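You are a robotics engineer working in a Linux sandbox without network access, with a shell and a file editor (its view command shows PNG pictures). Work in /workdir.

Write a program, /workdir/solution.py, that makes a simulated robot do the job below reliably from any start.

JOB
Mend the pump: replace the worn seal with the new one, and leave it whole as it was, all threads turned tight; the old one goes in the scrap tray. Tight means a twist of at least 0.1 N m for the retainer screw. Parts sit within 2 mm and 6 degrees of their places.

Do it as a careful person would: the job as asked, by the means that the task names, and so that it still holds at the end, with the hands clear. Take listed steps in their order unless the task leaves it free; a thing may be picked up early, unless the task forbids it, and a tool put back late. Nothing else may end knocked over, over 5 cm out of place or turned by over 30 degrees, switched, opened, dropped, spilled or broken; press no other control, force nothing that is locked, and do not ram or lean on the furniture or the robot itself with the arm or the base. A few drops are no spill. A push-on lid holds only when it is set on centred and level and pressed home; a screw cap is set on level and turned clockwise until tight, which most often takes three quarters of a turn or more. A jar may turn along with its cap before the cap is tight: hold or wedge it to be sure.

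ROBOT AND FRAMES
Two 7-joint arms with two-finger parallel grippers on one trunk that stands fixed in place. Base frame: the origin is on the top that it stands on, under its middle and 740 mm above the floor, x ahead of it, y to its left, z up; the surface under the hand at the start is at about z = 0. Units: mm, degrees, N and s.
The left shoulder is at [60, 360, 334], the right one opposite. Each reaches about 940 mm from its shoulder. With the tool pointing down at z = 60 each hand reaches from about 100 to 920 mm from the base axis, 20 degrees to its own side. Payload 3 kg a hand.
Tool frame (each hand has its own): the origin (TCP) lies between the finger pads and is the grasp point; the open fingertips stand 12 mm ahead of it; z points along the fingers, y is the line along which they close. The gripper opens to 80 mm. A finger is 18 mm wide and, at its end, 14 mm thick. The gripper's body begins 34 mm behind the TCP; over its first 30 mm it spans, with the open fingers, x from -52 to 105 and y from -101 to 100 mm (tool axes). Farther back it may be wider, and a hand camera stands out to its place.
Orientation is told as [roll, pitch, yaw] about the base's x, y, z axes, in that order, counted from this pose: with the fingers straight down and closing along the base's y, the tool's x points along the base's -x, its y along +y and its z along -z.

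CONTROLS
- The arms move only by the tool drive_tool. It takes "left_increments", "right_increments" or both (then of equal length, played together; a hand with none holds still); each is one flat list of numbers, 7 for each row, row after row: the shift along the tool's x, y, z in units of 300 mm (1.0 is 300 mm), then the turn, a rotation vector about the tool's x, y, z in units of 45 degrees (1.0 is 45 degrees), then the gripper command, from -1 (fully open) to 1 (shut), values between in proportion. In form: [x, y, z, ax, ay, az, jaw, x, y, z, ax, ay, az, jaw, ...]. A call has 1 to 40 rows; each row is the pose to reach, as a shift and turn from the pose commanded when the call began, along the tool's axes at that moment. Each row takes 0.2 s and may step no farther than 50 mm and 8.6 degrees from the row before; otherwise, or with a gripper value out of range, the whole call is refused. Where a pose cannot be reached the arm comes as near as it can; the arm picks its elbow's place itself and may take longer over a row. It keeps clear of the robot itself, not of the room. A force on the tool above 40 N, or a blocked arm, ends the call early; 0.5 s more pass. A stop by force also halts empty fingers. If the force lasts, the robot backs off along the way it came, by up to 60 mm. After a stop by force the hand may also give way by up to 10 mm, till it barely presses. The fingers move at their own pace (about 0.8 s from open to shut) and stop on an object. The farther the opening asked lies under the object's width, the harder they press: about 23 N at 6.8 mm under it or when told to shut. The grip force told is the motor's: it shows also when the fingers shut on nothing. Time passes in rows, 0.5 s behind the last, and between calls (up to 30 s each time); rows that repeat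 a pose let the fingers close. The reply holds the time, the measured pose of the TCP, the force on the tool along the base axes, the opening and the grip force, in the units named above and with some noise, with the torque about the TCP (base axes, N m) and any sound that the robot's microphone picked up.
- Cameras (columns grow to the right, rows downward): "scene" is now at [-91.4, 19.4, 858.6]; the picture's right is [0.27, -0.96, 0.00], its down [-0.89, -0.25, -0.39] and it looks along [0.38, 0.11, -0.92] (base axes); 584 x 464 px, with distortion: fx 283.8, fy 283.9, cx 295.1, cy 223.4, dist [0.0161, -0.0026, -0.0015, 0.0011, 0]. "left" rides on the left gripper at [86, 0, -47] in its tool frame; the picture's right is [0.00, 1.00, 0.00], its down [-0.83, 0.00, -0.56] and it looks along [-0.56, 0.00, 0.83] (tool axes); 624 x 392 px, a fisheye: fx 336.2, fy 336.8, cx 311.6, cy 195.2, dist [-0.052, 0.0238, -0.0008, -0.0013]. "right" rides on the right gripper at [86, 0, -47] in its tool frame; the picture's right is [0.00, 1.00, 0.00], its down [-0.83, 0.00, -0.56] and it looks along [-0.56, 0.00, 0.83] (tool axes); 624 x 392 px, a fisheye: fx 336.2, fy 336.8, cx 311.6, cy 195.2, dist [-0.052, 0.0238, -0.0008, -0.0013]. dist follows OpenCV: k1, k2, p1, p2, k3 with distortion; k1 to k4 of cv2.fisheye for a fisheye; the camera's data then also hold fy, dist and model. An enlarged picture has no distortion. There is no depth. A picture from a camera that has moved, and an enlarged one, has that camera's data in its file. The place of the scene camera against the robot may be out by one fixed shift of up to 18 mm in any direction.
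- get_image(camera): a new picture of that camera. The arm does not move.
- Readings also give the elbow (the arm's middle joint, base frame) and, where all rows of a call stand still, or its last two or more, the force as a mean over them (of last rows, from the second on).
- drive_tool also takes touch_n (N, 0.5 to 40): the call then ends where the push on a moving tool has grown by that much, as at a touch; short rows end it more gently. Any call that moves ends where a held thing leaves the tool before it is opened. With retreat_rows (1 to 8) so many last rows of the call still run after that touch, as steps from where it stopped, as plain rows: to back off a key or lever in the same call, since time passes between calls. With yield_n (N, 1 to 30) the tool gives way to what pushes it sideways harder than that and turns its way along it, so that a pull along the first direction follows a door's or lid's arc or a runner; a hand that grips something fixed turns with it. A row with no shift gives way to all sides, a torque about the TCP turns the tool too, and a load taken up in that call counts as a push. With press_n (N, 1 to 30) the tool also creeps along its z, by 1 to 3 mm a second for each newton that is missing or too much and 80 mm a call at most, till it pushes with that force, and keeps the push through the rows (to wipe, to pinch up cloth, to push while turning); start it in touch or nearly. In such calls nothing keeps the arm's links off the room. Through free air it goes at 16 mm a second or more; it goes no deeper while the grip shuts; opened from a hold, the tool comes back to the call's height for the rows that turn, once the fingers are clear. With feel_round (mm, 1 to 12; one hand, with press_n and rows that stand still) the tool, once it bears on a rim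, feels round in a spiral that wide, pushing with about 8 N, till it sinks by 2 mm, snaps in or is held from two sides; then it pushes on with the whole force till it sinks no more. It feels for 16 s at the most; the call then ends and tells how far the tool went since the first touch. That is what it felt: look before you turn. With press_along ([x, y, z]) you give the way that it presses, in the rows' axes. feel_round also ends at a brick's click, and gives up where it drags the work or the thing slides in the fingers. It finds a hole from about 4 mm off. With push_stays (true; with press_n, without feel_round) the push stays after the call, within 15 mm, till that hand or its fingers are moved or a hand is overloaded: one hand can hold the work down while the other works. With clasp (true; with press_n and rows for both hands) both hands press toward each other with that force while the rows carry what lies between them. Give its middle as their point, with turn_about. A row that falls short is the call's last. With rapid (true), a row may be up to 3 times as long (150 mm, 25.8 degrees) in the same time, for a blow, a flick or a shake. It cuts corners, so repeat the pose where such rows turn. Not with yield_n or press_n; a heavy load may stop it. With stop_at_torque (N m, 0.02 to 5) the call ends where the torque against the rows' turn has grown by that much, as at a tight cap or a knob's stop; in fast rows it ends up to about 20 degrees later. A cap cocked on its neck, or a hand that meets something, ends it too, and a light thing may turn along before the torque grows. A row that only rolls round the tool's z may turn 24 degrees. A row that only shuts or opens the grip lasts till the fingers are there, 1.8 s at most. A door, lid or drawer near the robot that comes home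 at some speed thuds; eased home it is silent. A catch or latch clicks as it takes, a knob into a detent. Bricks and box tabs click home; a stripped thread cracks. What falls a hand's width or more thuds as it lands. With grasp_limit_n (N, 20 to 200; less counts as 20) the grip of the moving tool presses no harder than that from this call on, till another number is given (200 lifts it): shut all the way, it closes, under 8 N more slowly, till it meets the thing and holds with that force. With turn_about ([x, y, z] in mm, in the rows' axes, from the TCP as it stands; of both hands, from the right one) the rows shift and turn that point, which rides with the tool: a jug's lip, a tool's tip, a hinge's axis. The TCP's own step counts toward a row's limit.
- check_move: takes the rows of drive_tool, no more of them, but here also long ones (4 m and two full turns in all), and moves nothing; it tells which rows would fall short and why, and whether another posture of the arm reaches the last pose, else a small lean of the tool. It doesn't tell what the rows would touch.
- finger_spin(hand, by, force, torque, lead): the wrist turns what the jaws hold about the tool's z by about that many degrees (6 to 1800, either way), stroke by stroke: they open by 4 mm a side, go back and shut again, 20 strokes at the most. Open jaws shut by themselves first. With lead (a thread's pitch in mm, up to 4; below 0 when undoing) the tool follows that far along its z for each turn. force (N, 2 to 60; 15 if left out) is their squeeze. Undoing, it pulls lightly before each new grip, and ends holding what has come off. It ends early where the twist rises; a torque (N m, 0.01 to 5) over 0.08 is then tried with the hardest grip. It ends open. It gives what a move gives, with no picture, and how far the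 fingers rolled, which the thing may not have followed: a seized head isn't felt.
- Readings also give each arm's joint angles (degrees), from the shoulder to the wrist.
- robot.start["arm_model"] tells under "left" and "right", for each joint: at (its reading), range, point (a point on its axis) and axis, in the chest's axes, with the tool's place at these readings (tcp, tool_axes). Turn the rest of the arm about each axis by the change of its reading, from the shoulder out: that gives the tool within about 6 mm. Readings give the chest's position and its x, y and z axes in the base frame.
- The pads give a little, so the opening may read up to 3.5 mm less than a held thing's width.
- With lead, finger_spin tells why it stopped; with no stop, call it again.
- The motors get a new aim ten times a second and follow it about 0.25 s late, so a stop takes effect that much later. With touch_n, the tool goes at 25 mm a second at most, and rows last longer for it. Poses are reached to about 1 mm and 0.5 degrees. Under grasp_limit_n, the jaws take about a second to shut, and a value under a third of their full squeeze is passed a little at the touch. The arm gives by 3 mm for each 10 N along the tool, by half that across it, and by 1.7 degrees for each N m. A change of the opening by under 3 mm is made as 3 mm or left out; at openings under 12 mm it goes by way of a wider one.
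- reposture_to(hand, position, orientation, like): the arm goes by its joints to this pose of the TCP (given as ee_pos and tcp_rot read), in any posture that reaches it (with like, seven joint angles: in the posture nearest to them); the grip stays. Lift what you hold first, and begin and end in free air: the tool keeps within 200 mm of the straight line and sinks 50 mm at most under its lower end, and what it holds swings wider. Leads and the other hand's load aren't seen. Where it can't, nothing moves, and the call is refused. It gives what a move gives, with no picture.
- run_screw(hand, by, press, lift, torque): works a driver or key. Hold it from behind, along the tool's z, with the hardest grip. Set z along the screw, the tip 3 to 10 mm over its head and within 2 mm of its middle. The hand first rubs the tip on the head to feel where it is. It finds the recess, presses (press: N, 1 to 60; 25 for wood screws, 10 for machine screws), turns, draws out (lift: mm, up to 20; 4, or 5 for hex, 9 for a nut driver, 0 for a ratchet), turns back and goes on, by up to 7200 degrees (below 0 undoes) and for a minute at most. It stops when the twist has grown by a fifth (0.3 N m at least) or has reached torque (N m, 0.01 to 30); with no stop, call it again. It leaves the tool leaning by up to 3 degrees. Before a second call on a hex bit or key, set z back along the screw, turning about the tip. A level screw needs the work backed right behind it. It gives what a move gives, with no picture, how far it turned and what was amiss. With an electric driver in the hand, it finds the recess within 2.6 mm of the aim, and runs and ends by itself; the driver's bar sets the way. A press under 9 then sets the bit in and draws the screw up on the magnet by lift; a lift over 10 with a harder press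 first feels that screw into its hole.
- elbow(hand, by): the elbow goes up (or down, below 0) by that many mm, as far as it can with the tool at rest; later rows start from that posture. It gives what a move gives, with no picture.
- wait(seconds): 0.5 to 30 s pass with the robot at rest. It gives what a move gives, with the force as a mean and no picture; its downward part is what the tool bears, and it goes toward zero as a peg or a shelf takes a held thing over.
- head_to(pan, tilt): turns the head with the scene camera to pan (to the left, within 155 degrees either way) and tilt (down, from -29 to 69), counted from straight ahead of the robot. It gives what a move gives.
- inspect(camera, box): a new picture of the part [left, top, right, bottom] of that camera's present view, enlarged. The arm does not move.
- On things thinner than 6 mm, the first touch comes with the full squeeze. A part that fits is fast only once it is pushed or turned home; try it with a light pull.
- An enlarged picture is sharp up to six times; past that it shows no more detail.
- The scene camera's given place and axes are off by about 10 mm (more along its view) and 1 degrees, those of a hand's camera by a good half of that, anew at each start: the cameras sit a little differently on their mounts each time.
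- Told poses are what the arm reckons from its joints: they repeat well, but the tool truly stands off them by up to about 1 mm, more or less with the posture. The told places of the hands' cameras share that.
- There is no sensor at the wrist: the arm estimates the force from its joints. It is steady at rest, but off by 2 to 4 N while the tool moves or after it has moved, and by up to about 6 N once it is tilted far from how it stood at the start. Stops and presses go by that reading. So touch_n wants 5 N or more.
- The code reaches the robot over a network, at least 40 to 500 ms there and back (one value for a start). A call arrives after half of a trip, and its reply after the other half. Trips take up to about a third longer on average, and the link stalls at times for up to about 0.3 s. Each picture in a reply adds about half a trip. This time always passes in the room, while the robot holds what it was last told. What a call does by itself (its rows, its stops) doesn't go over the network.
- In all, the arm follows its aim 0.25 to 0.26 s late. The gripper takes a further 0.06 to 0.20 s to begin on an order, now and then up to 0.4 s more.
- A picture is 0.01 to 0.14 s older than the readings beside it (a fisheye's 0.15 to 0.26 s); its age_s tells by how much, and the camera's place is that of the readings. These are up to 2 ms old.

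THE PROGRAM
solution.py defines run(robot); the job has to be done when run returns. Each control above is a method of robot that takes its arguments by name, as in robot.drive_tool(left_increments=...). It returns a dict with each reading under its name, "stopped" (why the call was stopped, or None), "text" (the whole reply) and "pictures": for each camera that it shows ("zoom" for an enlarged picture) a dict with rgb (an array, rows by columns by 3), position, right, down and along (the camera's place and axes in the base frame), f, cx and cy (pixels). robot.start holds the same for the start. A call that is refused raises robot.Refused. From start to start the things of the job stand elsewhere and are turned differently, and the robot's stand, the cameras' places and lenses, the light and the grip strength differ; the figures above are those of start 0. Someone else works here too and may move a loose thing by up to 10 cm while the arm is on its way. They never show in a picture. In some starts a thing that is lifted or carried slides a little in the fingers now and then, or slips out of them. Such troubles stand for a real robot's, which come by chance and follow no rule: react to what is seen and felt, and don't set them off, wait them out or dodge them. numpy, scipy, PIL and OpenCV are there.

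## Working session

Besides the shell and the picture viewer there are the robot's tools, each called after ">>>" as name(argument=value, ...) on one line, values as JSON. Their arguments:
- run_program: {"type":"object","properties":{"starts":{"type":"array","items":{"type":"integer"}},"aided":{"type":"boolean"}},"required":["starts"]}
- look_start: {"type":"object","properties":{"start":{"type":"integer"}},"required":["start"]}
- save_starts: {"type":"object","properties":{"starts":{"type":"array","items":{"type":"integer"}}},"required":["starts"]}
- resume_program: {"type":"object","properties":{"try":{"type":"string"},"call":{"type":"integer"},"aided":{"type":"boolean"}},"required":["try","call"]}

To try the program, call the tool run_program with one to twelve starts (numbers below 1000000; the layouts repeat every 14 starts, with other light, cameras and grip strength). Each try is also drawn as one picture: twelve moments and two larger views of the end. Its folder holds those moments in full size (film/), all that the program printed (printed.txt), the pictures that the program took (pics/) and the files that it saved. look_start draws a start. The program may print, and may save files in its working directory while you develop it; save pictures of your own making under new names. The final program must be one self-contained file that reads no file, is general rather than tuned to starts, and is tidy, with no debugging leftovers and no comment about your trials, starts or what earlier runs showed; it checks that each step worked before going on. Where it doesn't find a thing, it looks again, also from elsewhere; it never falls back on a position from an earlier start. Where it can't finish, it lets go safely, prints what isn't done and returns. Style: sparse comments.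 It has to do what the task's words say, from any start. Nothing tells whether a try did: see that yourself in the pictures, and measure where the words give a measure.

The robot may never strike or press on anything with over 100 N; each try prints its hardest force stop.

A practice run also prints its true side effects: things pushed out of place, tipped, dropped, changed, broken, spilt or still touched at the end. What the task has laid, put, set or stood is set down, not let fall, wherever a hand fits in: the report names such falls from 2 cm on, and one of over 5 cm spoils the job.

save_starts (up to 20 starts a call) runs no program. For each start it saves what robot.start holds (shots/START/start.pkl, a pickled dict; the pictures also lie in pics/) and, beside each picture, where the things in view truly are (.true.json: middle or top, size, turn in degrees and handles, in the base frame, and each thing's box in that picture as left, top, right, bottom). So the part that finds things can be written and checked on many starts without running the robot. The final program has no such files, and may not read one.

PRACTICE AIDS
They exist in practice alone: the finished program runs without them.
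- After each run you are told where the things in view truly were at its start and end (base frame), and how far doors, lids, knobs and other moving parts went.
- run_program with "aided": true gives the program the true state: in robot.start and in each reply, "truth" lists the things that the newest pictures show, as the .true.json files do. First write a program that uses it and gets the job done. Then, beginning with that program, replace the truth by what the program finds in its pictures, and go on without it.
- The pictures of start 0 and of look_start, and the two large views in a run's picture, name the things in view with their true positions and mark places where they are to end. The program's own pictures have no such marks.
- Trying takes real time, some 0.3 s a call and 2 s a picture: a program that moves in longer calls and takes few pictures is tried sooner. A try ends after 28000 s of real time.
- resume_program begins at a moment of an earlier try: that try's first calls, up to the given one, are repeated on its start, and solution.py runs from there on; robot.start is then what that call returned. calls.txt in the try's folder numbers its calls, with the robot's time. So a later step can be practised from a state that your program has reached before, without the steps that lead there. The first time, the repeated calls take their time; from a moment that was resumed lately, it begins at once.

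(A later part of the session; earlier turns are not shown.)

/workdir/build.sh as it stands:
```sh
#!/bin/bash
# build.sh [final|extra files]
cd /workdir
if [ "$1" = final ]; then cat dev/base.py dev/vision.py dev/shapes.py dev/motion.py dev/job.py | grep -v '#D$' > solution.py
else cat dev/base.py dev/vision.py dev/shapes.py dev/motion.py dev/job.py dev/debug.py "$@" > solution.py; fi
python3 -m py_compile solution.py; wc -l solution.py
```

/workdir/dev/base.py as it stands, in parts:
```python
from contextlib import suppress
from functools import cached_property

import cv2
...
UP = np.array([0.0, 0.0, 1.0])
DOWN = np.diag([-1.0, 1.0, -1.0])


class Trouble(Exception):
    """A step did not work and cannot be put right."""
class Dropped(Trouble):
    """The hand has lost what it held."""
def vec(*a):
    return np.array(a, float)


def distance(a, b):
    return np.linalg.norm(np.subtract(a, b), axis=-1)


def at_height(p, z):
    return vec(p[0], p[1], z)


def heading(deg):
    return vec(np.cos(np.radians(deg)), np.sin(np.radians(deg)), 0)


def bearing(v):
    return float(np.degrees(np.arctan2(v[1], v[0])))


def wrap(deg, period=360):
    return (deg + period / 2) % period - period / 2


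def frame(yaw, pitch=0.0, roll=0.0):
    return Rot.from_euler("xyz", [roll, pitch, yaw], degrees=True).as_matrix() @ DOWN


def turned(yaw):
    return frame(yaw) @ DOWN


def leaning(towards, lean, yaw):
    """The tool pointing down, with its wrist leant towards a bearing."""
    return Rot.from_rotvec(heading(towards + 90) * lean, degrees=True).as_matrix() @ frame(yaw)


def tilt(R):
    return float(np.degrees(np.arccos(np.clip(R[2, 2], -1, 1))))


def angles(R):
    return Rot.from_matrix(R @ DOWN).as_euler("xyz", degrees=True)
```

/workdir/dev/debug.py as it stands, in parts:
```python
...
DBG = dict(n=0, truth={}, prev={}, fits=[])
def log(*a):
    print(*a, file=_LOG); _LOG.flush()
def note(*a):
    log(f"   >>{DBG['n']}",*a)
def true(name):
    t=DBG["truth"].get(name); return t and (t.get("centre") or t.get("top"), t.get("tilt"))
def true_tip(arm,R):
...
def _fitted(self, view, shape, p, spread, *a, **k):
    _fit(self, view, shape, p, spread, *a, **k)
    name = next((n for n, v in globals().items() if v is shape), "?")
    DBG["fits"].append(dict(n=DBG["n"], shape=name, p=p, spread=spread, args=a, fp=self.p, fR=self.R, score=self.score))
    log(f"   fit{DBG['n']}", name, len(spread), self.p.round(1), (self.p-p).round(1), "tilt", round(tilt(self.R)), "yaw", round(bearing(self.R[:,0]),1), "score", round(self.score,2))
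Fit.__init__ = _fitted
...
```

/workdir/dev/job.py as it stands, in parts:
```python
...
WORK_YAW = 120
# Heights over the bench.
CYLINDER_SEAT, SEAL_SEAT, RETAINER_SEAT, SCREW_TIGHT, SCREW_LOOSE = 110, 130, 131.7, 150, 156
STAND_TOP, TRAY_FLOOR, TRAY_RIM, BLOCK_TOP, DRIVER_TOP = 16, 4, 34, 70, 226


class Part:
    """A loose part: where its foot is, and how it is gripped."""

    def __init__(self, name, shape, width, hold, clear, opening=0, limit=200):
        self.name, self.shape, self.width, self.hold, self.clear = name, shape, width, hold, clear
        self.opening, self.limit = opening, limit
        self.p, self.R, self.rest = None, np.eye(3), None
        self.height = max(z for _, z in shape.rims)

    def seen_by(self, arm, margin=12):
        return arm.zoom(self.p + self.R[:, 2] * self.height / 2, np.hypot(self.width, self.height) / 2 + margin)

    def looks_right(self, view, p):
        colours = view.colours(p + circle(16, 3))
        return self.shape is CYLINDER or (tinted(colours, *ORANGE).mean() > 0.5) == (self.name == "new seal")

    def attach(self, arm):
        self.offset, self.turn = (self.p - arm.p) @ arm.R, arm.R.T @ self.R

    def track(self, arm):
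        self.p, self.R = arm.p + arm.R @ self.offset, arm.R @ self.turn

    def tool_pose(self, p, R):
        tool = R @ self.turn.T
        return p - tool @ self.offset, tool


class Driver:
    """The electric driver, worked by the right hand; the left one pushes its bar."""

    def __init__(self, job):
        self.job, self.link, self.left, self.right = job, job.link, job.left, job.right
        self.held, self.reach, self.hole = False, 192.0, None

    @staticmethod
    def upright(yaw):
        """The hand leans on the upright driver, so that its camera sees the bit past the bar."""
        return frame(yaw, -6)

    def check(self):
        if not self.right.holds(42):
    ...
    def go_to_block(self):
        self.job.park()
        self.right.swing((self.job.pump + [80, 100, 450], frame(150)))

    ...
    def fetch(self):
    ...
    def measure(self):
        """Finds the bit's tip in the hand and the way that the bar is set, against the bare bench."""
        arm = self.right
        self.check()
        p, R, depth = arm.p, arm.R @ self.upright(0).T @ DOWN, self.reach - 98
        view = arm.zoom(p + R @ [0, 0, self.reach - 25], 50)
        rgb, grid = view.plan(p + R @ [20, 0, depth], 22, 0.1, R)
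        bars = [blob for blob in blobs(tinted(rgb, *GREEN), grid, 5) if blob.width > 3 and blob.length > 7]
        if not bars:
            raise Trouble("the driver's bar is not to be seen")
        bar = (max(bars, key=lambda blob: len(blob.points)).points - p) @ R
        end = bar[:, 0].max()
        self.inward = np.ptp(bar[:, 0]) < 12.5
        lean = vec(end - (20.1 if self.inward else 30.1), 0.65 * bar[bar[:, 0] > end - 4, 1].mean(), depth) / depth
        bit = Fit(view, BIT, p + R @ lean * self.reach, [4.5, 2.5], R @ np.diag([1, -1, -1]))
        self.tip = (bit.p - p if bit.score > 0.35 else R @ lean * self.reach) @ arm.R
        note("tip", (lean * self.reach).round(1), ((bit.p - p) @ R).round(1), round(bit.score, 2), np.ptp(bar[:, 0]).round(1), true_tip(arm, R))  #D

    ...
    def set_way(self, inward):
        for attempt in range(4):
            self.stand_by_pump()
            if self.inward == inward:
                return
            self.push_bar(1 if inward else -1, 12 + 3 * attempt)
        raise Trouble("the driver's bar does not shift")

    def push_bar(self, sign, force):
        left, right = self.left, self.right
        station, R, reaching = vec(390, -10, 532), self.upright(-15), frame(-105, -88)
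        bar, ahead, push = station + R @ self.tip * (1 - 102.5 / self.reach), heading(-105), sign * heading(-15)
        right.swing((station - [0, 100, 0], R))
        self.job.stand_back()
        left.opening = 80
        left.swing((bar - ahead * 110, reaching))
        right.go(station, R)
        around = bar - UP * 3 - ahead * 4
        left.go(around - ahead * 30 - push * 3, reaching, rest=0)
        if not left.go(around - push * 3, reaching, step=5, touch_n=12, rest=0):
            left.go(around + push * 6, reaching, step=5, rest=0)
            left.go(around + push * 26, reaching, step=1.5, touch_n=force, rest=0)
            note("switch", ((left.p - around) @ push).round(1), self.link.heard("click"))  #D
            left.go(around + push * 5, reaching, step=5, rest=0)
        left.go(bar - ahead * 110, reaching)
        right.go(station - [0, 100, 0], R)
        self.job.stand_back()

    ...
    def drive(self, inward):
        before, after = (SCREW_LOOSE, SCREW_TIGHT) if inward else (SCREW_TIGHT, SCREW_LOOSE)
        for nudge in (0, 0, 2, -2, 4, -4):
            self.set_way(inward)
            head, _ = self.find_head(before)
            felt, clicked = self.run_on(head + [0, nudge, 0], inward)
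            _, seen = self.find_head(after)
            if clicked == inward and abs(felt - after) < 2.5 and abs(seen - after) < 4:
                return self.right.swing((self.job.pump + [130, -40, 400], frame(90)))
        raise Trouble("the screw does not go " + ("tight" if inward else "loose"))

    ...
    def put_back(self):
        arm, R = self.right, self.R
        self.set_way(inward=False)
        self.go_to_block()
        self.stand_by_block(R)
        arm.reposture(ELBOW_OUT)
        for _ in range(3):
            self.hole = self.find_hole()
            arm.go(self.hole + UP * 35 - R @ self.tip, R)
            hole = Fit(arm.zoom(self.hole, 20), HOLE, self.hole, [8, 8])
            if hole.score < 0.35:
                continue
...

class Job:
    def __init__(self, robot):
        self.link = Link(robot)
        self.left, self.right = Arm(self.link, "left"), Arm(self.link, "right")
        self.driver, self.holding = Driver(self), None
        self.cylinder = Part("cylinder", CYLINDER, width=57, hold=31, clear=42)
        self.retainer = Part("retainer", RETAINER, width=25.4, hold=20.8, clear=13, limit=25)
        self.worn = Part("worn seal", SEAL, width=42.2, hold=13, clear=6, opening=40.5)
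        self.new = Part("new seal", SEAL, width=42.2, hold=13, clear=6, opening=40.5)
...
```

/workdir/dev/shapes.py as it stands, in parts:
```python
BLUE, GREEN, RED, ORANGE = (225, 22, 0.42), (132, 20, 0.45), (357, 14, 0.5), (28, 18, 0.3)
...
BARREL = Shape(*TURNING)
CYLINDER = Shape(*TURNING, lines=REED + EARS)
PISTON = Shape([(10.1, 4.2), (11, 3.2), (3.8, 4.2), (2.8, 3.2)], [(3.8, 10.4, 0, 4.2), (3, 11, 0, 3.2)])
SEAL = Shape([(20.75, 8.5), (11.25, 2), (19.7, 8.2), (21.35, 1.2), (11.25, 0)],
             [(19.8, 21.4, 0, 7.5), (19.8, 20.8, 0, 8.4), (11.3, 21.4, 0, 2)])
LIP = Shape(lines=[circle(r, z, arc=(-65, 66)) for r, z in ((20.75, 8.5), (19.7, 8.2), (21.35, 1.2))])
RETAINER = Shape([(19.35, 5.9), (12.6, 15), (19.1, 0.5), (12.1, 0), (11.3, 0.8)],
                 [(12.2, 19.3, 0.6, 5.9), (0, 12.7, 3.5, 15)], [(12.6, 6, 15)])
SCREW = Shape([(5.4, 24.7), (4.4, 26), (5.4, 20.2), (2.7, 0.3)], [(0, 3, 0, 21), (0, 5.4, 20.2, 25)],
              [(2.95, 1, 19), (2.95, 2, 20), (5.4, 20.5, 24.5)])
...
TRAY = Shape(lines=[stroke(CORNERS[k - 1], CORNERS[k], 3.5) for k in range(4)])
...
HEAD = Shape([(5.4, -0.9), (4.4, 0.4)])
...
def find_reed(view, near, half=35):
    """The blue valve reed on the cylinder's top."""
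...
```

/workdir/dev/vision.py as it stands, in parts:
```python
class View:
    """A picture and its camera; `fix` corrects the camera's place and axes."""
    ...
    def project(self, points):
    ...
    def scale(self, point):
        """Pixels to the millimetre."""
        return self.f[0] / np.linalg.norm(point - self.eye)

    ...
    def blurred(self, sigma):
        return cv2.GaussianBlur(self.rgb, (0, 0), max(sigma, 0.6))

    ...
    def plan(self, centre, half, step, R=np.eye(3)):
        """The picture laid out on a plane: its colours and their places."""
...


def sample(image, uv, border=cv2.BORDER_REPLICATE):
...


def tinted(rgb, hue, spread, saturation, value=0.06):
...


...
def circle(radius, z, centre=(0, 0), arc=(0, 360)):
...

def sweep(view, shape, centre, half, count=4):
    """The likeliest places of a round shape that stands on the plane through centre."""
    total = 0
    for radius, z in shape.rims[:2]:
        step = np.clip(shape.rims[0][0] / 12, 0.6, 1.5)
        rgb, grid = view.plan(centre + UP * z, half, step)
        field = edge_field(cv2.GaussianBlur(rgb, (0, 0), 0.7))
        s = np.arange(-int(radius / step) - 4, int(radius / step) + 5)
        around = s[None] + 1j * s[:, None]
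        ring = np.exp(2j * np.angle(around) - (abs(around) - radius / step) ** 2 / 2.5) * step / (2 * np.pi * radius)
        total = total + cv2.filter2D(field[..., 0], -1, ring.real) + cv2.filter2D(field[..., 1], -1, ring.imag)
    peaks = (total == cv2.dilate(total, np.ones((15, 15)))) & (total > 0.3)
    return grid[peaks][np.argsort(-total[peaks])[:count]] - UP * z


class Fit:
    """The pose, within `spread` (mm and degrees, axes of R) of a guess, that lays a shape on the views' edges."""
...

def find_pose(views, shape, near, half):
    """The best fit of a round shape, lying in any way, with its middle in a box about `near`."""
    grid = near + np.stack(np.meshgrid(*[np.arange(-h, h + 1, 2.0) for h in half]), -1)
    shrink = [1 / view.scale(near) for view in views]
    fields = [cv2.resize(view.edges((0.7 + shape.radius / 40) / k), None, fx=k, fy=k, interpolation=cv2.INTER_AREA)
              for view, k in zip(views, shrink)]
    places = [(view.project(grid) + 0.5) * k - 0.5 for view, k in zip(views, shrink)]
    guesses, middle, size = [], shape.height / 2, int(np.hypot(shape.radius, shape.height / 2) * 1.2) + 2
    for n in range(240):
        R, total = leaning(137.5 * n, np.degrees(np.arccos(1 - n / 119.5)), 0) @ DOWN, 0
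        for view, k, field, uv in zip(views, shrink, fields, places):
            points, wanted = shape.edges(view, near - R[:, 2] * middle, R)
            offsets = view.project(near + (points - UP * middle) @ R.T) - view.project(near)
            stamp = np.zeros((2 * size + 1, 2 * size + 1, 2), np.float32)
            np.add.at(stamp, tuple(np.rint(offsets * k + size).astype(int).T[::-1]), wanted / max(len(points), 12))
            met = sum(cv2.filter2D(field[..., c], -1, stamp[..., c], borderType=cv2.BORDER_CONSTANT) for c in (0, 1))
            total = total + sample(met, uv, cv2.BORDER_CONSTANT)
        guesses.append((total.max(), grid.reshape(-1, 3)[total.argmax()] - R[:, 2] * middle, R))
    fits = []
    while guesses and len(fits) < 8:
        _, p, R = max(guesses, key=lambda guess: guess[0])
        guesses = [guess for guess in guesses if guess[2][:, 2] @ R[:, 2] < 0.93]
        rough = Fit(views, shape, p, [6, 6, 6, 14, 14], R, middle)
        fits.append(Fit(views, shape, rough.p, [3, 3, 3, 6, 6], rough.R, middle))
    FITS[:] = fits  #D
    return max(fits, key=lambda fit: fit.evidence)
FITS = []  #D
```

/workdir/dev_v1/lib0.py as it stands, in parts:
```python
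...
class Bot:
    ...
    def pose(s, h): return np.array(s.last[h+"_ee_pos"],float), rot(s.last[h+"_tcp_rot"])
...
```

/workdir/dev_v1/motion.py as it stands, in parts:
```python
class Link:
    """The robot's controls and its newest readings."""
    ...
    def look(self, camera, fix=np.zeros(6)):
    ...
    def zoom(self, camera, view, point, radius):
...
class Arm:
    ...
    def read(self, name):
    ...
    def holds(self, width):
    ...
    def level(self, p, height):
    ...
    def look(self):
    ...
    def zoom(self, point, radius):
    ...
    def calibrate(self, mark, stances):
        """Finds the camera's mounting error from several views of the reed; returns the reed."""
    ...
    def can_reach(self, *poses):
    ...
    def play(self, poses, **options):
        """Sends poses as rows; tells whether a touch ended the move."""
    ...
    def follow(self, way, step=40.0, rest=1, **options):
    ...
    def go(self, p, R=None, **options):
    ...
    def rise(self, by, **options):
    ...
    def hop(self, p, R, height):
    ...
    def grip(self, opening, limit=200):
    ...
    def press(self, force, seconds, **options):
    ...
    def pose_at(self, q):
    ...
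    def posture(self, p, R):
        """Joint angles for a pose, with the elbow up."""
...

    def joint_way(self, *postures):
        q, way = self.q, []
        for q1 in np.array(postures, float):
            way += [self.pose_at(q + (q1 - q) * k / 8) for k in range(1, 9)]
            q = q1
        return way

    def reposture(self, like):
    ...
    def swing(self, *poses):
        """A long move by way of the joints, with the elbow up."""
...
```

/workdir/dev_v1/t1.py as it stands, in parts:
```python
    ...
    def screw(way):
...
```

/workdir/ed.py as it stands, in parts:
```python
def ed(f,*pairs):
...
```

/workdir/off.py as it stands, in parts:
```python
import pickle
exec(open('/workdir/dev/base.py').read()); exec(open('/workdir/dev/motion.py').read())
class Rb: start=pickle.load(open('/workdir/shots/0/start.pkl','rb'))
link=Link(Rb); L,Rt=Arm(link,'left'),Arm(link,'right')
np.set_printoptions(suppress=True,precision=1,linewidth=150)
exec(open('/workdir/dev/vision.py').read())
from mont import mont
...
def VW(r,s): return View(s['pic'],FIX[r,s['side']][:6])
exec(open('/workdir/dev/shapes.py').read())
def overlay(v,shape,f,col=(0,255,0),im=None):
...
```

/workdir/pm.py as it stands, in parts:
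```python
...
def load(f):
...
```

```bash
cd /workdir && python3 - <<'E'
from ed import *
s=open('dev/job.py').read()
driver=s[s.index('class Driver:'):s.index('class Job:')]
open('dev/driver.py','w').write('\n\n'+driver.rstrip()+'\n')
open('dev/parts.py','w').write('''

class Part:
    """A loose part: the place and axes of its foot, and its grips (width, height) from the top and from the foot."""

    def __init__(self, name, shape, grips, seat, clear, shut_to=0, limit=200):
        self.name, self.shape, self.grips, self.seat, self.clear = name, shape, grips, seat, clear
        self.shut_to, self.limit = shut_to, limit
        self.rest, self.fell = None, False
        self.stands_at(None)

    width = property(lambda self: self.grips[self.flipped][0])
    opening = property(lambda self: min(self.width + 19, 80))
    contact = property(lambda self: self.p + self.R[:, 2] * self.grips[self.flipped][1])
    middle = property(lambda self: self.p + self.R[:, 2] * self.shape.height / 2)
    points = property(lambda self: self.p + self.shape.points @ self.R.T)
    face = property(lambda self: self.R @ FLIP if self.flipped else self.R)

    def stands_at(self, p, R=np.eye(3)):
        self.p, self.R, self.strayed, self.flipped = p, R, False, False

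    def seen_by(self, arm):
        return arm.zoom(self.middle, np.hypot(self.shape.radius, self.shape.height / 2) + 12)

    def looks_right(self, view, fit):
        if self.shape in (CYLINDER, SCREW):
            return True
        colours = view.colours(fit.p + circle(16, 3) @ fit.R.T)
        shade = np.median(colours.max(-1)) / np.median(view.rgb.max(-1))
        if tinted(colours, *ORANGE).mean() > 0.5:
            return self.name == "new seal"
        return shade < 1.25 if self.name == "worn seal" else self.name == "retainer" and shade > 0.75

    def attach(self, arm):
        self.offset, self.turn = (self.p - arm.p) @ arm.R, arm.R.T @ self.R

    def track(self, arm):
        self.p, self.R = arm.p + arm.R @ self.offset, arm.R @ self.turn

    def tool_pose(self, p, R):
        tool = R @ self.turn.T
        return p - tool @ self.offset, tool

    def resting_pose(self, spot, R):
        """Where the tool, turned to R, is when the part in it comes down on a spot."""
        middle = R @ (self.offset + self.turn[:, 2] * self.shape.height / 2)
        return spot - at_height(middle, ((self.offset + self.shape.points @ self.turn.T) @ R[2]).min()), R


def hand_outline(opening):
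    """Points of the fingers and of the gripper's body, in the tool frame."""
    fingers = [(x, side * (opening / 2 + y), z) for x in np.linspace(-9, 9, 5) for side in (1, -1)
               for y, z in ((0, 12), (7, 12), (14, 12), (0, -8), (18, -8), (0, -24), (28, -24))]
    body = [(side * x, y, z) for x, z in ((21, -34), (32, -100)) for side in (1, -1) for y in range(-100, 101, 20)]
    body += [(x, y, z) for x, z in ((-52, -34), (-52, -75), (95, -40), (105, -56)) for y in (-17, 0, 17)]
    return np.array(fingers), np.vstack([body] + [circle(55, z)[::8] for z in (-120, -180, -240)])
''')
open('dev/bench.py','w').write('''

class Bench:
    """What is known of the bench, and how the left hand gets about over it and finds the parts."""

    def __init__(self, robot):
        self.link = Link(robot)
        self.left, self.right = Arm(self.link, "left"), Arm(self.link, "right")
        self.cylinder = Part("cylinder", CYLINDER, [(57, 22), (57, 30)], CYLINDER_SEAT, clear=42)
        self.retainer = Part("retainer", RETAINER, [(25.4, 11.8), (38.7, 4)], RETAINER_SEAT, clear=13, limit=25)
        self.screw = Part("screw", SCREW, [(10.8, 23)], SCREW_ENTERED, clear=9, limit=25)
        self.worn = Part("worn seal", SEAL, [(42.2, 4), (42.2, 4.5)], SEAL_SEAT, clear=6, shut_to=40.5)
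        self.new = Part("new seal", SEAL, [(42.2, 4), (42.2, 4.5)], SEAL_SEAT, clear=6, shut_to=40.5)
        self.posts = [(self.left.shoulder, 100, 450), (self.right.shoulder, 100, 450), (self.left.chest, 70, 900)]

    def others(self, part):
        return [other for other in (self.cylinder, self.retainer, self.worn, self.new)
                if other is not part and other.p is not None]

    def stand_back(self):
        arm = self.left
        if arm.p[2] < 280:
            arm.rise(300 - arm.p[2], rest=0)
        if np.abs(arm.q - PARK).max() < 30:
            arm.follow(arm.joint_way(WAITING))
        elif np.abs(arm.q - WAITING).max() > 15:
            arm.swing(arm.pose_at(WAITING))

    def park(self):
        self.stand_back()
        self.left.follow(self.left.joint_way(PARK))
        self.left.reposture(PARK)

    def come_to_pump(self):
        if distance(self.right.p, AWAY[0]) > 20:
            self.right.swing(AWAY)
        self.stand_back()
        self.left.swing((self.pump + [20, 0, 280], frame(WORK_YAW)))

    def towards(self, p):
        return bearing(p - self.left.shoulder)

    def round_shoulder(self, towards, radius):
        return at_height(self.left.shoulder + heading(towards) * radius, 320)

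    def turn_hand(self, p, R):
        """Readies the left hand for a pose. It makes its large turns only in the open."""
        arm = self.left
        far = [self.towards(end) > -35 for end in (arm.p, p)]
        if any(far) and distance(arm.p[:2], p[:2]) > 120 or angle_between(arm.R, R) > 30:
            start, end = (self.round_shoulder(self.towards(end), 340) if beyond else self.pump + [130, -40, 230]
                          for end, beyond in zip((arm.p, p), far))
            arm.follow([(at_height(arm.p, max(arm.p[2], start[2] - 30)), arm.R), (start, arm.R)], rest=0)
            arm.swing(*[(self.round_shoulder(-20, 380), frame(-60))] * (far[0] != far[1]), (end, R))

    def travel(self, p, R):
        arm = self.left
        if distance(arm.p[:2], p[:2]) < 25 and angle_between(arm.R, R) < 12:
            return arm.go(p, R)
        self.turn_hand(p, R)
        if self.towards(p) < -35:
            return arm.hop(p, R, 200)
        arm.hop(at_height(p, max(p[2], 300)), R, 300)
        if arm.go(p, R, step=5, touch_n=14):
            raise Trouble("something is in the left hand's way")

    def has_room(self, p, R, part):
        """Whether the open hand is clear of the bench, the pump, the robot's stand and the other parts."""
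        studs = [(self.pump + heading(self.pump_turn) * side, 4, 126) for side in (34, -34)]
        posts = self.posts + studs + [(self.pump, 21.5, SEAL_SEAT)]
        posts += [(other.middle, other.shape.rims[0][0] + 1, other.points[:, 2].max()) for other in self.others(part)]
        for outline, margin in zip(hand_outline(part.opening), (0.5, 5)):
            points = p + outline @ R.T
            x, y, z = ((points - self.left.level(self.pump, 0)) @ turned(self.pump_turn)).T
            gaps = [np.max([x0 - x, x - x1, y0 - y, y - y1, z - top], 0) for x0, x1, y0, y1, top in PUMP_BOXES]
            gaps += [np.maximum(distance(points[:, :2], c[:2]) - radius, z - top) for c, radius, top in posts]
            if min(np.min(gaps), z.min() + 3.5) < margin:
                return False
        return True

    def choose(self, poses, part):
        """The first of the tool poses that has room and that the left arm reaches from above."""
        arm, refused = self.left, []
        for p, R in poses:
            tried = any(distance(p, p1) < 15 and angle_between(R, R1) < 12 for p1, R1 in refused)
            if len(refused) < 60 and not tried and self.has_room(p, R, part):
                if arm.has_posture(p, R):
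                    self.turn_hand(p, R)
                    if arm.can_reach(*[(at_height(p, z), R) for z in np.linspace(max(p[2], 200), p[2], 4)]):
                        return p, R
                note("refused", p.round(), angles(R).round())  #D
                refused.append((p, R))
        raise Trouble(f"the {part.name} is out of reach")

    def find_pump(self):
        scene = View(self.link.now["pictures"]["scene"])
        for pan in (-10, -30, 30, None):
            for p in sweep(scene, CYLINDER, vec(330, 0, CYLINDER_SEAT), 400, 3):
                reed = find_reed(self.link.zoom("scene", scene, p + UP * 48.4, 40), p + UP * 48.4)
                if reed:
                    return scene, reed.centre
            if pan is None:
                raise Trouble("the pump is not to be found")
            self.link("head_to", pan=pan, tilt=67)
            scene = self.link.look("scene")

    def survey(self):
        """Finds the pump, trues both hand cameras on it and keeps pictures of the undisturbed bench."""
        scene, mark = self.find_pump()
        self.right.swing((mark + [150, -100, 190], frame(30)))
        top, _ = self.right.calibrate(mark, RIGHT_SIGHTINGS)
        self.right.go(top + [110, -80, 200], frame(150))
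        self.right.swing(AWAY)
        self.left.swing(self.left.pose_at(MIDWAY))
        top, self.pump_turn = self.left.calibrate(at_height(top, mark[2]), LEFT_SIGHTINGS)
        self.pump, self.overviews, taken = at_height(top, 0), [], []
        self.cylinder.stands_at(self.left.level(top, CYLINDER_SEAT), turned(self.pump_turn))
        for wish in ([240, -130, 0], [150, -20, 0], [250, 0, 0]):
            taken.append(free_spot(scene, at_height(mark, 0) + wish, taken))
        self.cylinder.rest, self.retainer.rest, spare = (self.left.level(spot + top - mark, 0) for spot in taken)
        self.screw.rest = self.worn.rest = self.new.rest = spare
        for shift, R in OVERVIEWS:
            self.left.hop(self.pump + shift, R, 250)
            self.overviews.insert(0, (self.pump + shift, R, self.left.look()))

    def locate(self, part, spread=8):
        """Measures a part close to where it should be."""
        view, spin = part.seen_by(self.left), 8 * (part.shape is CYLINDER)
        freedom = [5, 5, 5, 8, 8, spin] if part.strayed else [spread, spread, 0, 0, 0, spin]
        fit = Fit(view, part.shape, part.p, freedom, part.R, part.shape.height / 2)
        if fit.score < 0.36 or not part.looks_right(view, fit):
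            return False
        part.p, part.R = fit.p, fit.R
        self.settle(part, view)
        return True

    def settle(self, part, view):
        """Slides a part that seems to be about on the bench along the line of sight till it is."""
        gap, sight = part.points[:, 2].min() - self.left.table, part.p - view.eye
        if gap < (7 if part is self.screw else 2.5):
            part.p = part.p - sight * gap / sight[2]

    def examine(self, part, near, half):
        """Looks at a place from two sides for a part that lies in any way."""
        arm, views = self.left, []
        out = heading(bearing(near - self.pump - [0, np.clip((near - self.pump)[1], 0, 120), 0])) * 35 * (near[2] < 100)
        for side in (50, -50):
            eye = near + out + heading(self.towards(near) + 20) * side
            frames = [frame(self.towards(near) + turn, 25) for turn in (250, 200, 300, 70)]
            self.travel(*self.choose([(eye + UP * z - R @ CAMERA, R) for R in frames for z in (200, 260, 320)
                                      if eye[2] + z > 250], part))
            views.append(arm.zoom(near, part.shape.radius + 1.3 * half[0]))
        fits = find_poses(views, BARREL if part.shape is CYLINDER else part.shape, near, half)
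        if part.shape is CYLINDER:
            fits = [Fit(views, CYLINDER, fit.p, [2, 2, 2, 3, 3, 16], fit.R @ turned(spin), 24)
                    for fit in fits[:3] if fit.score > 0.35 for spin in range(0, 180, 30)]
        return [(fit, views[0]) for fit in fits if part.looks_right(views[0], fit)]

    def likely_places(self, part):
        """Places where the bench has changed or shows the part's rim, each with the box to search there."""
        arm, known = self.left, [other.middle for other in self.others(part)]
        on_pump = arm.level(self.pump + [0, 10, 0], 122 + part.shape.height / 2), [56, 56, 32]
        beyond = [(self.round_shoulder(towards, 330), frame(towards - 110, 25), None) for towards in (-20, 20, 55)]
        stances = self.overviews + beyond if self.towards(arm.p) < -35 else beyond + self.overviews
        for p, R, before in stances:
            self.travel(p, R)
            view, bench = arm.look(), arm.level(p, 0)
            places = list(sweep(view, part.shape, bench, 300, 2))
            if before:
                ignored = [(self.pump + UP * 130, 50)] + [(o.middle, o.shape.radius) for o in self.others(part)]
                places[:0] = changes(before, view, bench + UP * 12, part.shape.radius, ignored)
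            for place in places:
                if all(distance(place[:2], spot[:2]) > 18 for spot in known):
                    known.append(place)
                    yield arm.level(place, 10 + part.shape.rims[0][0] / 2), [26, 26, 20]
            if before is self.overviews[0][2]:
                yield on_pump

    def search(self, part):
        note("!!! search", part.name)  #D
        found = []
        for near, half in self.likely_places(part):
            note("place", near.round())  #D
            with suppress(Trouble):
                found += self.examine(part, near, half)
            if any(fit.evidence > (60 if part is self.screw else 90) for fit, _ in found):
                break
        fit, view = max(found, key=lambda sighting: sighting[0].evidence, default=(None, None))
        if not fit or fit.evidence < 35:
            raise Trouble(f"the {part.name} is not to be found")
        part.p, part.R, part.strayed = fit.p, fit.R, True
        part.flipped = tilt(fit.R) > 110 and part is not self.screw
        self.settle(part, view)
        note("!!! found", part.name, part.middle.round(1), round(tilt(part.R)), round(fit.score, 2), round(fit.evidence), true(part.name))  #D


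class Handling(Bench):
    """Picking parts up, standing them upright and setting them down."""

    holding = None

    def grasps(self, part, failed):
        """Tool poses that close across the part, the squarest and least hemmed in first."""
        towards, spin, options = self.towards(part.p), bearing(part.R[:, 0]) + WORK_YAW, []
        cramped = part.p[2] < 100 and distance(part.p[:2], self.right.shoulder[:2]) < 310
        wanted = towards - 110 if towards > -35 else 185 if cramped else WORK_YAW
        bare = bare_bench(self.left.look()) if part.strayed and part.p[2] < 60 else None
        for turn, pitch in product(range(0, 360, 5), range(-110, 111, 5)):
            R = part.face @ frame(turn, pitch)
            yaw, lean = bearing(R[:, 1]) - 90, 180 - tilt(R)
            if abs(R[2, 1]) > 0.4 or lean > 52 or any(angle_between(R, other) < 25 for other in failed):
                continue
            cost = 2 * abs(pitch) + lean + 100 * abs(R[2, 1]) + 0.1 * abs(wrap(yaw - wanted))
            if part.shape is CYLINDER and tilt(part.face) < 45:
                cost += abs(wrap(turn, 180)) if part.flipped else 0.5 * abs(wrap(yaw - spin, 180))
            p = part.contact - R[:, 2] * 9
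            tips = p + np.array(hand_outline(part.opening)[0]) @ R.T
            p = p + max(0, self.left.table + 0.7 - tips[:, 2].min()) * at_height(1.4 * R[:, 2], 1)
            options.append((cost + (60 * (1 - bare(tips * [1, 1, 0])) if bare else 0), p, R))
        return [option[1:] for option in sorted(options, key=lambda option: option[0])]

    def grasp(self, part):
        arm, failed = self.left, []
        for _ in range(6):
            arm.opening, contact = part.opening, part.contact
            if self.seated(part):
                p, R = contact + UP * 9, frame(WORK_YAW + self.pump_turn)
            else:
                p, R = self.choose(self.grasps(part, failed), part)
            self.travel(p + UP * 45, R)
            if not self.locate(part):
                self.search(part)
                continue
            p = p + (part.contact - contact) * [1, 1, part.points[:, 2].min() > arm.table + 1]
            arm.go(p + UP * 35, R, step=8, rest=0)
            if arm.go(p, R, step=4, touch_n=12):
                arm.rise(0.5)
            if arm.p[2] - p[2] < 4:
                arm.grip(part.shut_to, part.limit)
                if arm.holds(part.width):
                    return self.take_hold(part)
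                arm.grip(part.opening)
            note("!!! grasp failed", part.name, (arm.p - p).round(1))  #D
            failed.append(R)
            arm.rise(45, step=10)
        raise Trouble(f"the {part.name} cannot be gripped")

    def seated(self, part):
        return distance(part.p, self.left.level(self.pump, part.seat)) < 9 and tilt(part.R) < 5

    def take_hold(self, part):
        """Counts the part's turn about its axis so that the hand comes to the pump at its working yaw."""
        spin = bearing(part.R.T @ self.left.R[:, 1]) - 90 - WORK_YAW
        part.R = part.R @ turned(spin - wrap(spin, 180) * (part.shape is CYLINDER))
        part.attach(self.left)
        self.holding = part

    def check(self, part, arm=None):
        if not (arm or self.left).holds(part.width):
            raise Dropped(f"the {part.name} left the hand")

    def lift(self, part):
        self.left.rise(10, step=1.5, rest=0)
        self.left.rise(part.clear + 5 + 20 * part.strayed, step=6, rest=0)
        self.check(part)

    def measure_held(self, part):
        """Sees how the part sits in the fingers, in case it has slid."""
        self.check(part)
        part.track(self.left)
        view, spin, sag = part.seen_by(self.left), 8 * (part.shape is CYLINDER), part.shape.height / 8
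        fit = Fit(view, part.shape, part.p, [3, 3, 0, 0, 0, spin], part.R)
        slid = Fit(view, part.shape, part.p - UP * sag, [7, 7, 6 + sag, 10, 10, spin], part.R, part.grips[0][1])
        if slid.score > max(fit.score + 0.15, 0.4):
            note("slid", part.name, (slid.p - part.p).round(1), round(tilt(slid.R)))  #D
            fit = slid
        if fit.score > 0.33:
            part.p, part.R = fit.p, fit.R
            part.attach(self.left)

    def lower(self, part, arm, p, R):
        """Brings the held part down by touch."""
        arm.go(p + UP * (10 + part.shape.height / 4), R, step=15, rest=0)
        self.check(part, arm)
        for _ in range(2):
            arm.go(p - UP * 5, R, step=1.5, touch_n=5, rest=0)
            if arm.p[2] - p[2] < 2:
                break
        note("down", part.name, round(arm.p[2] - p[2], 1), angles(R).round())  #D

    def release(self, part, arm, opening=None):
        part.track(arm)
        arm.grip(opening or part.opening)
        self.holding = None
        arm.rise(48, step=10)

    def slant(self, part):
        """The hand's pitch that would bring the held part level."""
        axis = part.turn[:, 2] * (-1 if part.flipped else 1)
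        return float(np.degrees(np.arctan2(axis[0], -axis[2])))

    def set_aside(self, part):
        """Sets the held part level on the bench, or else lays it so that the next grip can."""
        arm, slant = self.left, self.slant(part)
        if abs(slant) > 58:
            frames = [frame(yaw + 180 * (slant > 0), slant - 90 * np.sign(slant)) for yaw in (30, 210)]
        else:
            frames = [frame(yaw, slant * share) for share in np.linspace(1, 0, 11) for yaw in (WORK_YAW, 210, 30)]
        p, R = self.choose([part.resting_pose(part.rest, R) for R in frames], part)
        self.travel(p + UP * 50, R)
        self.lower(part, arm, p, R)
        self.release(part, arm)
        if tilt(part.R) < 10:
            part.stands_at(arm.level(part.p, 0), turned(bearing(part.R[:, 0])))
            if self.locate(part):
                return
        self.search(part)

    def turn_over(self, part):
        """Passes a part that is upside down to the right hand, which stands it on the bench."""
        left, right = self.left, self.right
        self.stand_back()
        left.swing(HAND_OVER)
        self.measure_held(part)
        part.flipped = False
        axis = part.R[:, 2]
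        across = np.cross(axis, left.R[:, 1]) / distance(np.cross(axis, left.R[:, 1]), 0)
        p, R = part.contact + axis * 7.5, np.c_[np.cross(axis, across), across, -axis]
        right.opening = part.opening
        right.swing((p + axis * 110, R))
        right.go(p + axis * 45, R, step=15)
        right.go(p, R, step=3, touch_n=10)
        right.grip(part.shut_to, part.limit)
        passed = right.holds(part.width)
        note("!!! hand-over", passed, (right.p - p).round(1), right.read("contact_force"), true(part.name), part.middle.round(1))  #D
        (left if passed else right).grip(80)
        if passed:
            part.attach(right)
            self.holding = None
        left.go(left.p - left.R[:, 2] * 60, step=8, rest=0)
        with suppress(Dropped):
            right.go(p + axis * 100, R)
        self.stand_back()
        if not passed:
            part.flipped = True
            self.come_to_pump()
            return self.set_aside(part)
        with suppress(Dropped):
            p, R = part.resting_pose(right.level(part.rest, 0), frame(35))
            right.swing((p + UP * 200, R))
            self.lower(part, right, p, R)
            self.release(part, right)
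        right.opening = 80
        right.rise(max(300 - right.p[2], 10))
        self.come_to_pump()
        self.search(part)
''')
open('dev/job.py','w').write('''

class Job(Handling):
    def __init__(self, robot):
        super().__init__(robot)
        self.driver = Driver(self)

    def carry(self, part, deliver):
        """Takes a part and hands it to `deliver`. What slips out is found, stood upright and taken again."""
        for _ in range(8):
            try:
                if part.flipped and part is not self.worn and self.driver.held:
                    self.driver.put_back()
                    self.come_to_pump()
                self.take(part)
                slant, twist = abs(self.slant(part)), abs(wrap(bearing(part.turn[1]) - 90 - WORK_YAW))
                note("held", part.name, round(slant), round(twist), part.flipped)  #D
                if part.flipped and part is not self.worn:
                    self.turn_over(part) if slant < 35 and not self.driver.held else self.set_aside(part)
                elif slant > (58 if part is self.screw else 22) or twist > 15:
                    self.set_aside(part)
                else:
                    return deliver(part)
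            except Dropped:
                note("!!! dropped", part.name, self.left.p)  #D
                self.holding, self.left.opening, part.fell = None, 80, True
                self.left.rise(max(220 - self.left.p[2], 10))
                self.search(part)
        raise Trouble(f"the {part.name} cannot be brought to its place")

    def take(self, part):
        """Lifts a part. If a seal clings to the retainer, both go back for another try."""
        arm = self.left
        for attempt in range(14):
            self.grasp(part)
            if part is not self.retainer or not self.seated(part):
                return self.lift(part)
            p, R, seat = arm.p, arm.R, arm.level(part.p, SEAL_SEAT)
            sway = R[:, 1] * (attempt % 2)
            arm.play([(p + UP * 0.6 * k + sway * (-1) ** (k // 2), R) for k in range(1, 12)]
                     + [(p + UP * z, R) for z in (8, 11, 14, 17, 17)])
            view = arm.zoom(seat + UP * 10, 34)
            stays, clings = (Fit(view, LIP, seat + UP * z, [2, 2, 1], R @ FLIP).score for z in (0, 17))
            note("stays", round(stays, 2), round(clings, 2))  #D
            if stays > max(clings, 0.4):
                arm.rise(22, step=6, rest=0)
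                return self.check(part)
            arm.go(p + UP * 7, R, step=4, rest=0)
            arm.go(p - UP * 3, R, step=1.2, touch_n=5, rest=0)
            arm.grip(part.opening)
            self.holding = None
        raise Trouble("the seal clings to the retainer")

    def install(self, part):
        arm = self.left
        for nudge in (0, 1.3, -1.3, 2.6, -2.6, 0) if part is self.screw else (0, 0, 0, 0):
            place = arm.level(self.pump + heading(WORK_YAW) * nudge, part.seat), turned(self.pump_turn)
            p, R = part.tool_pose(*place)
            self.travel(p + UP * (part.clear + 20), R)
            self.measure_held(part)
            p, R = part.tool_pose(*place)
            for height in (8, 2):
                arm.go(p + UP * (part.clear + height), R, step=4, rest=0)
            arm.go(p - UP * 3, R, step=1.2, touch_n=6, rest=0)
            zs = [round(arm.p[2] - p[2], 1)]  #D
            if part in (self.cylinder, self.retainer):
                arm.press(14, 3)
                zs.append(round(arm.p[2] - p[2], 1))  #D
            if arm.p[2] - p[2] > 1.8 and part is not self.screw:
                arm.press(10, 2, feel_round=3)
                zs.append(round(arm.p[2] - p[2], 1))  #D
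            note("install", part.name, *zs, (arm.p - p)[:2].round(1))  #D
            if arm.p[2] - p[2] < 2.5:
                self.release(part, arm)
                part.stands_at(*place)
                return self.confirm(part)
            self.lift(part)
        raise Trouble(f"the {part.name} does not go home")

    def confirm(self, part):
        """Sees that a part sits on the pump, and so where the pump now stands."""
        if not (self.screw_is_in() if part is self.screw else self.locate(part, 4)):
            raise Dropped(f"the {part.name} does not sit on the pump")
        note("confirm", part.name, (part.p - self.pump).round(1))  #D
        if part is not self.screw:
            self.pump = at_height(part.p, 0)

    def screw_is_in(self):
        head = self.left.level(self.pump, SCREW_LOOSE)
        return Fit(self.left.zoom(head, 25), HEAD, head, [4, 4]).score > 0.4

    def sight_pump(self, shape, height):
        arm = self.left
        for above in (60, 80):
            self.travel(arm.level(self.pump, height + above), frame(WORK_YAW))
            fit = Fit(arm.zoom(arm.level(self.pump, height + 5), 34), shape, arm.level(self.pump, height), [8, 8])
            if fit.score > 0.38:
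                note("sight", (fit.p - self.pump).round(1))  #D
                self.pump = at_height(fit.p, 0)
                return
        raise Trouble("the piston is not to be seen")

    def find_tray(self):
        arm = self.left
        for towards in (50, 65, 35, 50):
            arm.go(self.round_shoulder(towards, 320), leaning(towards, 10, 0))
            tray = find_tray(arm.look(), arm.level(arm.p, TRAY_RIM), 300)
            if tray:
                out = at_height(tray.centre - arm.shoulder, 0) + [7, 0, 0]
                R = leaning(bearing(out), max(0, (320 - distance(out, 0)) / 4), tray.turn)
                arm.go(tray.centre + UP * 90, R)
                fit = Fit(arm.look(), TRAY, tray.centre, [20, 20, 0, 0, 0, 8], turned(tray.turn))
                if fit.score > 0.35:
                    return arm.level(fit.p, TRAY_FLOOR), R
        raise Trouble("the scrap tray is not to be found")

    def scrap(self, part):
        arm = self.left
        self.turn_hand(self.round_shoulder(50, 320), leaning(50, 10, 0))
        floor, R = self.find_tray()
        self.lower(part, arm, floor + [7, 0, 13], R)
        self.release(part, arm, part.width + 6)
        arm.rise(40)
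        if not any(distance(p, floor) < 45 for p in sweep(arm.look(), SEAL, floor, 80, 2)):
            raise Dropped("the worn seal is not in the tray")

    def remove_cylinder(self):
        self.travel(self.cylinder.contact + UP * 54, frame(WORK_YAW + self.pump_turn))
        if self.locate(self.cylinder):
            self.pump_turn = bearing(self.cylinder.R[:, 0])
        self.carry(self.cylinder, self.set_aside)

    def remove_retainer(self):
        self.come_to_pump()
        self.sight_pump(RETAINER, RETAINER_SEAT)
        self.worn.stands_at(self.left.level(self.pump, SEAL_SEAT))
        self.retainer.stands_at(self.left.level(self.pump, RETAINER_SEAT))
        self.carry(self.retainer, self.set_aside)

    def fit_seal(self):
        arm, part = self.left, self.new
        self.sight_pump(PISTON, SEAL_SEAT)
        self.travel(self.pump + [130, -40, 230], frame(185))
        for part.p in sweep(arm.look(), SEAL, arm.level(arm.p, STAND_TOP), 260, 3):
            if self.locate(part):
                break
        else:
            self.search(part)
        self.carry(part, self.install)

    def fit_retainer(self):
        self.carry(self.retainer, self.install)
        note("screw in", self.screw_is_in())  #D
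        if self.retainer.fell and not self.screw_is_in():
            self.search(self.screw)
            self.carry(self.screw, self.install)

    def fit_cylinder(self):
        self.come_to_pump()
        self.sight_pump(RETAINER, RETAINER_SEAT)
        self.carry(self.cylinder, self.install)
        self.left.rise(110)

    def steps(self):
        return [("find the pump", self.survey),
                ("take off the cylinder", self.remove_cylinder),
                ("undo the screw", lambda: self.driver.drive(inward=False)),
                ("take off the retainer", self.remove_retainer),
                ("scrap the worn seal", lambda: self.carry(self.worn, self.scrap)),
                ("fit the new seal", self.fit_seal),
                ("refit the retainer", self.fit_retainer),
                ("tighten the screw", lambda: self.driver.drive(inward=True)),
                ("put the driver back", self.driver.put_back),
                ("refit the cylinder", self.fit_cylinder)]

    def give_up(self):
        """Sets down what the hands hold and takes them clear."""
        steps = [lambda: self.right.rise(60, step=10), lambda: self.holding and self.set_aside(self.holding),
                 self.stand_back, lambda: self.driver.held and self.driver.put_back()]
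        for step in steps:
            with suppress(Trouble, self.link.robot.Refused):
                step()


def run(robot):
    job = Job(robot)
    todo = job.steps()
    try:
        while todo:
            todo[0][1]()
            todo.pop(0)
    except (Trouble, robot.Refused) as trouble:
        log(traceback.format_exc())  #D
        job.give_up()
        print(f"Stopped: {trouble}. Not done: {', '.join(name for name, _ in todo)}.")
    else:
        print("The pump is mended.")
''')
ed('dev/base.py','DOWN = np.diag([-1.0, 1.0, -1.0])\n','''DOWN = np.diag([-1.0, 1.0, -1.0])
FLIP = np.diag([1.0, -1.0, -1.0])
''','def angles(R):','''def angle_between(R, S):
    return float(np.degrees(np.arccos(np.clip((np.sum(R * S) - 1) / 2, -1, 1))))


def angles(R):''','import cached_property\n','import cache, cached_property\nfrom itertools import product\n')
open('dev/base.py','a').write('''

# Heights over the bench.
CYLINDER_SEAT, SEAL_SEAT, RETAINER_SEAT = 110, 130, 131.7
SCREW_ENTERED, SCREW_TIGHT, SCREW_LOOSE = 138, 150, 156
STAND_TOP, TRAY_FLOOR, TRAY_RIM, BLOCK_TOP, DRIVER_TOP = 16, 4, 34, 70, 226
# The pump about its piston, as x and y ranges and a height.
PUMP_BOXES = [(-59, 55, -48, 170, 12), (-42, 42, -32, 152, 98), (-46, 46, -28, 28, 110),
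              (-64, -30, 36, 84, 112), (-50, 50, 88, 155, 227)]

# Joint angles.
PARK = [15, -50, 0, 115, 0, 160, -45]
MIDWAY = [30, -20, 0, 120, 0, 80, -100]
WAITING = [25, -25, 0, 125, 0, 80, 0]
ELBOW_OUT = [28, 50, 72, 83, -49, 81, -78]

WORK_YAW = 120
CAMERA = vec(86, 0, -47)
AWAY = vec(480, -420, 400), frame(35)
HAND_OVER = vec(450, 0, 350), frame(-90, -88)
OVERVIEWS = [(vec(20, -30, 330), frame(120, 30)), (vec(90, -60, 350), frame(180, 25))]
# Yaw, pitch, and how far the tool stands aside and back from what it looks at.
RIGHT_SIGHTINGS = [(30, 0, 0, 150), (90, 0, 50, 70), (120, 20, 0, 60), (180, 0, 0, 70), (180, -15, -40, 140)]
LEFT_SIGHTINGS = [(-90, 0, 0, 150), (180, -15, -40, 140), (180, 0, 0, 70), (120, 20, 0, 60), (100, 0, 50, 70)]
''')
ed('dev/parts.py','def hand_outline','@cache\ndef hand_outline')
ed('dev/bench.py','np.array(hand_outline(part.opening)[0])','hand_outline(part.opening)[0]')
ed('dev/vision.py','def find_pose(','def find_poses(','"""The best fit of a round','"""The best fits of a round','return max(fits, key=lambda fit: fit.evidence)\nFITS = []  #D','return sorted(fits, key=lambda fit: -fit.evidence)','    FITS[:] = fits  #D\n','','''    peaks = (total == cv2.dilate(total, np.ones((15, 15)))) & (total > 0.3)
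    return grid[peaks][np.argsort(-total[peaks])[:count]] - UP * z
''','''    return peaks(total, grid, 0.3)[:count] - UP * z


def changes(before, now, centre, radius, ignored):
    """The places on the plane through centre where two pictures from one stance differ most."""
    old, new = np.sqrt(before.blurred(1)), np.sqrt(now.blurred(1))
    new, near = new * np.median(old / (new + 1e-3), axis=(0, 1)), np.ones((5, 5))
    change = np.clip(np.maximum(new - cv2.dilate(old, near), cv2.erode(old, near) - new).max(-1), 0, 0.2)
    for p, size in ignored:
        cv2.circle(change, np.clip(now.project(p), -999, 1999).astype(int).tolist(), int(size * now.scale(p)), 0, -1)
    _, grid = now.plan(centre, 400, 2)
    change = sample(change, now.project(grid), cv2.BORDER_CONSTANT)[..., 0]
    spots = cv2.GaussianBlur(change, (0, 0), radius / 5) - cv2.GaussianBlur(change, (0, 0), radius)
    return list(peaks(spots, grid, 0.012)[:3])
''','def sweep(','''def peaks(values, grid, least):
    highest = (values == cv2.dilate(values, np.ones((15, 15)))) & (values > least)
    return grid[highest][np.argsort(-values[highest])]


def sweep(''')
open('dev/shapes.py','a').write('''

def bare_bench(view):
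    """A test for whether the bench's mat, the commonest hue in the view, shows at given places."""
    hue, saturation, _ = cv2.split(cv2.cvtColor(view.rgb, cv2.COLOR_RGB2HSV))
    mat = tinted(view.blurred(1), np.median(hue[saturation > 0.2]), 25, 0.15).astype(np.float32)
    return lambda points: sample(mat, view.project(points), cv2.BORDER_CONSTANT)[..., 0] > 0.5


def free_spot(view, wish, taken):
    _, grid = view.plan(wish, 200, 4)
    room = 4 * cv2.distanceTransform(bare_bench(view)(grid).astype(np.uint8), cv2.DIST_L2, 5)
    for p in taken:
        room = np.minimum(room, distance(grid, p) - 55)
    merit = np.minimum(room, 50) - 0.1 * distance(grid, wish)
    return grid.reshape(-1, 3)[merit.argmax()]
''')
ed('dev/shapes.py','''def bare_bench(view):
    """A test for whether the bench's mat, the commonest hue in the view, shows at given places."""
    hue, saturation, _ = cv2.split(cv2.cvtColor(view.rgb, cv2.COLOR_RGB2HSV))
    mat = tinted(view.blurred(1), np.median(hue[saturation > 0.2]), 25, 0.15).astype(np.float32)
''','''def bare_bench(view, near):
    """A test for whether the bench's mat, the commonest hue about `near`, shows at given places."""
    hue = np.median(cv2.cvtColor(view.plan(near, 150, 4)[0], cv2.COLOR_RGB2HSV)[..., 0])
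    mat = tinted(view.blurred(0.6), hue, 25, 0.15).astype(np.float32)
''','bare_bench(view)(grid)','bare_bench(view, wish)(grid)')
ed('dev/bench.py','''        bare = bare_bench(self.left.look()) if part.strayed and part.p[2] < 60 else None
''','''        bare = bare_bench(self.overviews[0][2], self.retainer.rest)
''','''            options.append((cost + (60 * (1 - bare(tips * [1, 1, 0])) if bare else 0), p, R))
''','''            if part.strayed and p[2] < 60:
                cost -= 60 * bare(tips * [1, 1, 0]).mean()
            options.append((cost, p, R))
''')
ed('dev/motion.py','''    def joint_way(''','''    def has_posture(self, p, R):
        """Whether the arm reaches a pose with its elbow well over the pump."""
        q = self.posture(p, R)
        return distance(self.pose_at(q)[0], p) < 1 and q[1] < 72 and abs(q[2]) < 20

    def joint_way(''')
ed('dev/driver.py','''        for nudge in (0, 0, 2''','''        self.job.stand_back()
        if not self.held:
            self.fetch()
        for nudge in (0, 0, 2''','''        self.set_way(inward=False)
        self.go_to_block()''','''        self.job.stand_back()
        self.set_way(inward=False)
        self.go_to_block()''','R @ np.diag([1, -1, -1])','R @ FLIP')
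ed('dev/debug.py','''    t=DBG["truth"].get(name); return''','''    t=DBG["truth"].get({"cylinder":"finned cylinder","retainer":"seal retainer","screw":"retainer screw"}.get(name,name)); return''','''    log(f"   fit{DBG''','''    if not isinstance(view, list): log(f"   fit{DBG''')
ed('build.sh','dev/motion.py dev/job.py |','dev/motion.py dev/parts.py dev/driver.py dev/bench.py dev/job.py |','dev/motion.py dev/job.py dev/debug.py','dev/motion.py dev/parts.py dev/driver.py dev/bench.py dev/job.py dev/debug.py')
E
./build.sh; python3 - <<'E'
exec(open('off.py').read())
for k in range(14):
    S=pickle.load(open(f'shots/{k}/start.pkl','rb')); v=View(S['pictures']['scene']); C=vec(190-50*(k==12),-40-50*(k in (2,11,12)),0); taken=[]
    W=np.array([[240, -130, 0], [150, -20, 0], [250, 0, 0]])
    for w in W: taken.append(free_spot(v,C+w,taken))
    print(k,(np.array(taken)-C-W)[:,:2].ravel(),end=' ')
axis=vec(0,-1,0); LR=HAND_OVER[1]; ac=np.cross(axis,LR[:,1]); R=np.c_[np.cross(axis,ac),ac,-axis]; print(np.linalg.det(R),Rt.posture(vec(450,-14,350),R))
E
```

```text
1454 solution.py
0 [0. 0. 0. 0. 4. 0.] 1 [0. 0. 0. 0. 4. 0.] 2 [ 0.  0.  8.  0. 12.  0.] 3 [0. 0. 0. 0. 4. 0.] 4 [0. 0. 0. 0. 4. 0.] 5 [0. 0. 0. 0. 4. 0.] 6 [ 0.  0. 16.  0. 20.  0.] 7 [0. 0. 0. 0. 4. 0.] 8 [0. 0. 0. 0. 4. 0.] 9 [0. 0. 0. 0. 4. 0.] 10 [ 0.  0.  8.  0. 12.  0.] 11 [0. 0. 0. 0. 4. 0.] 12 [0. 0. 4. 0. 8. 0.] 13 [0. 0. 0. 0. 4. 0.] 1.0 [ 30.5  -5.8  -7.8 145.1 107.1  74.9 -51.8]
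```

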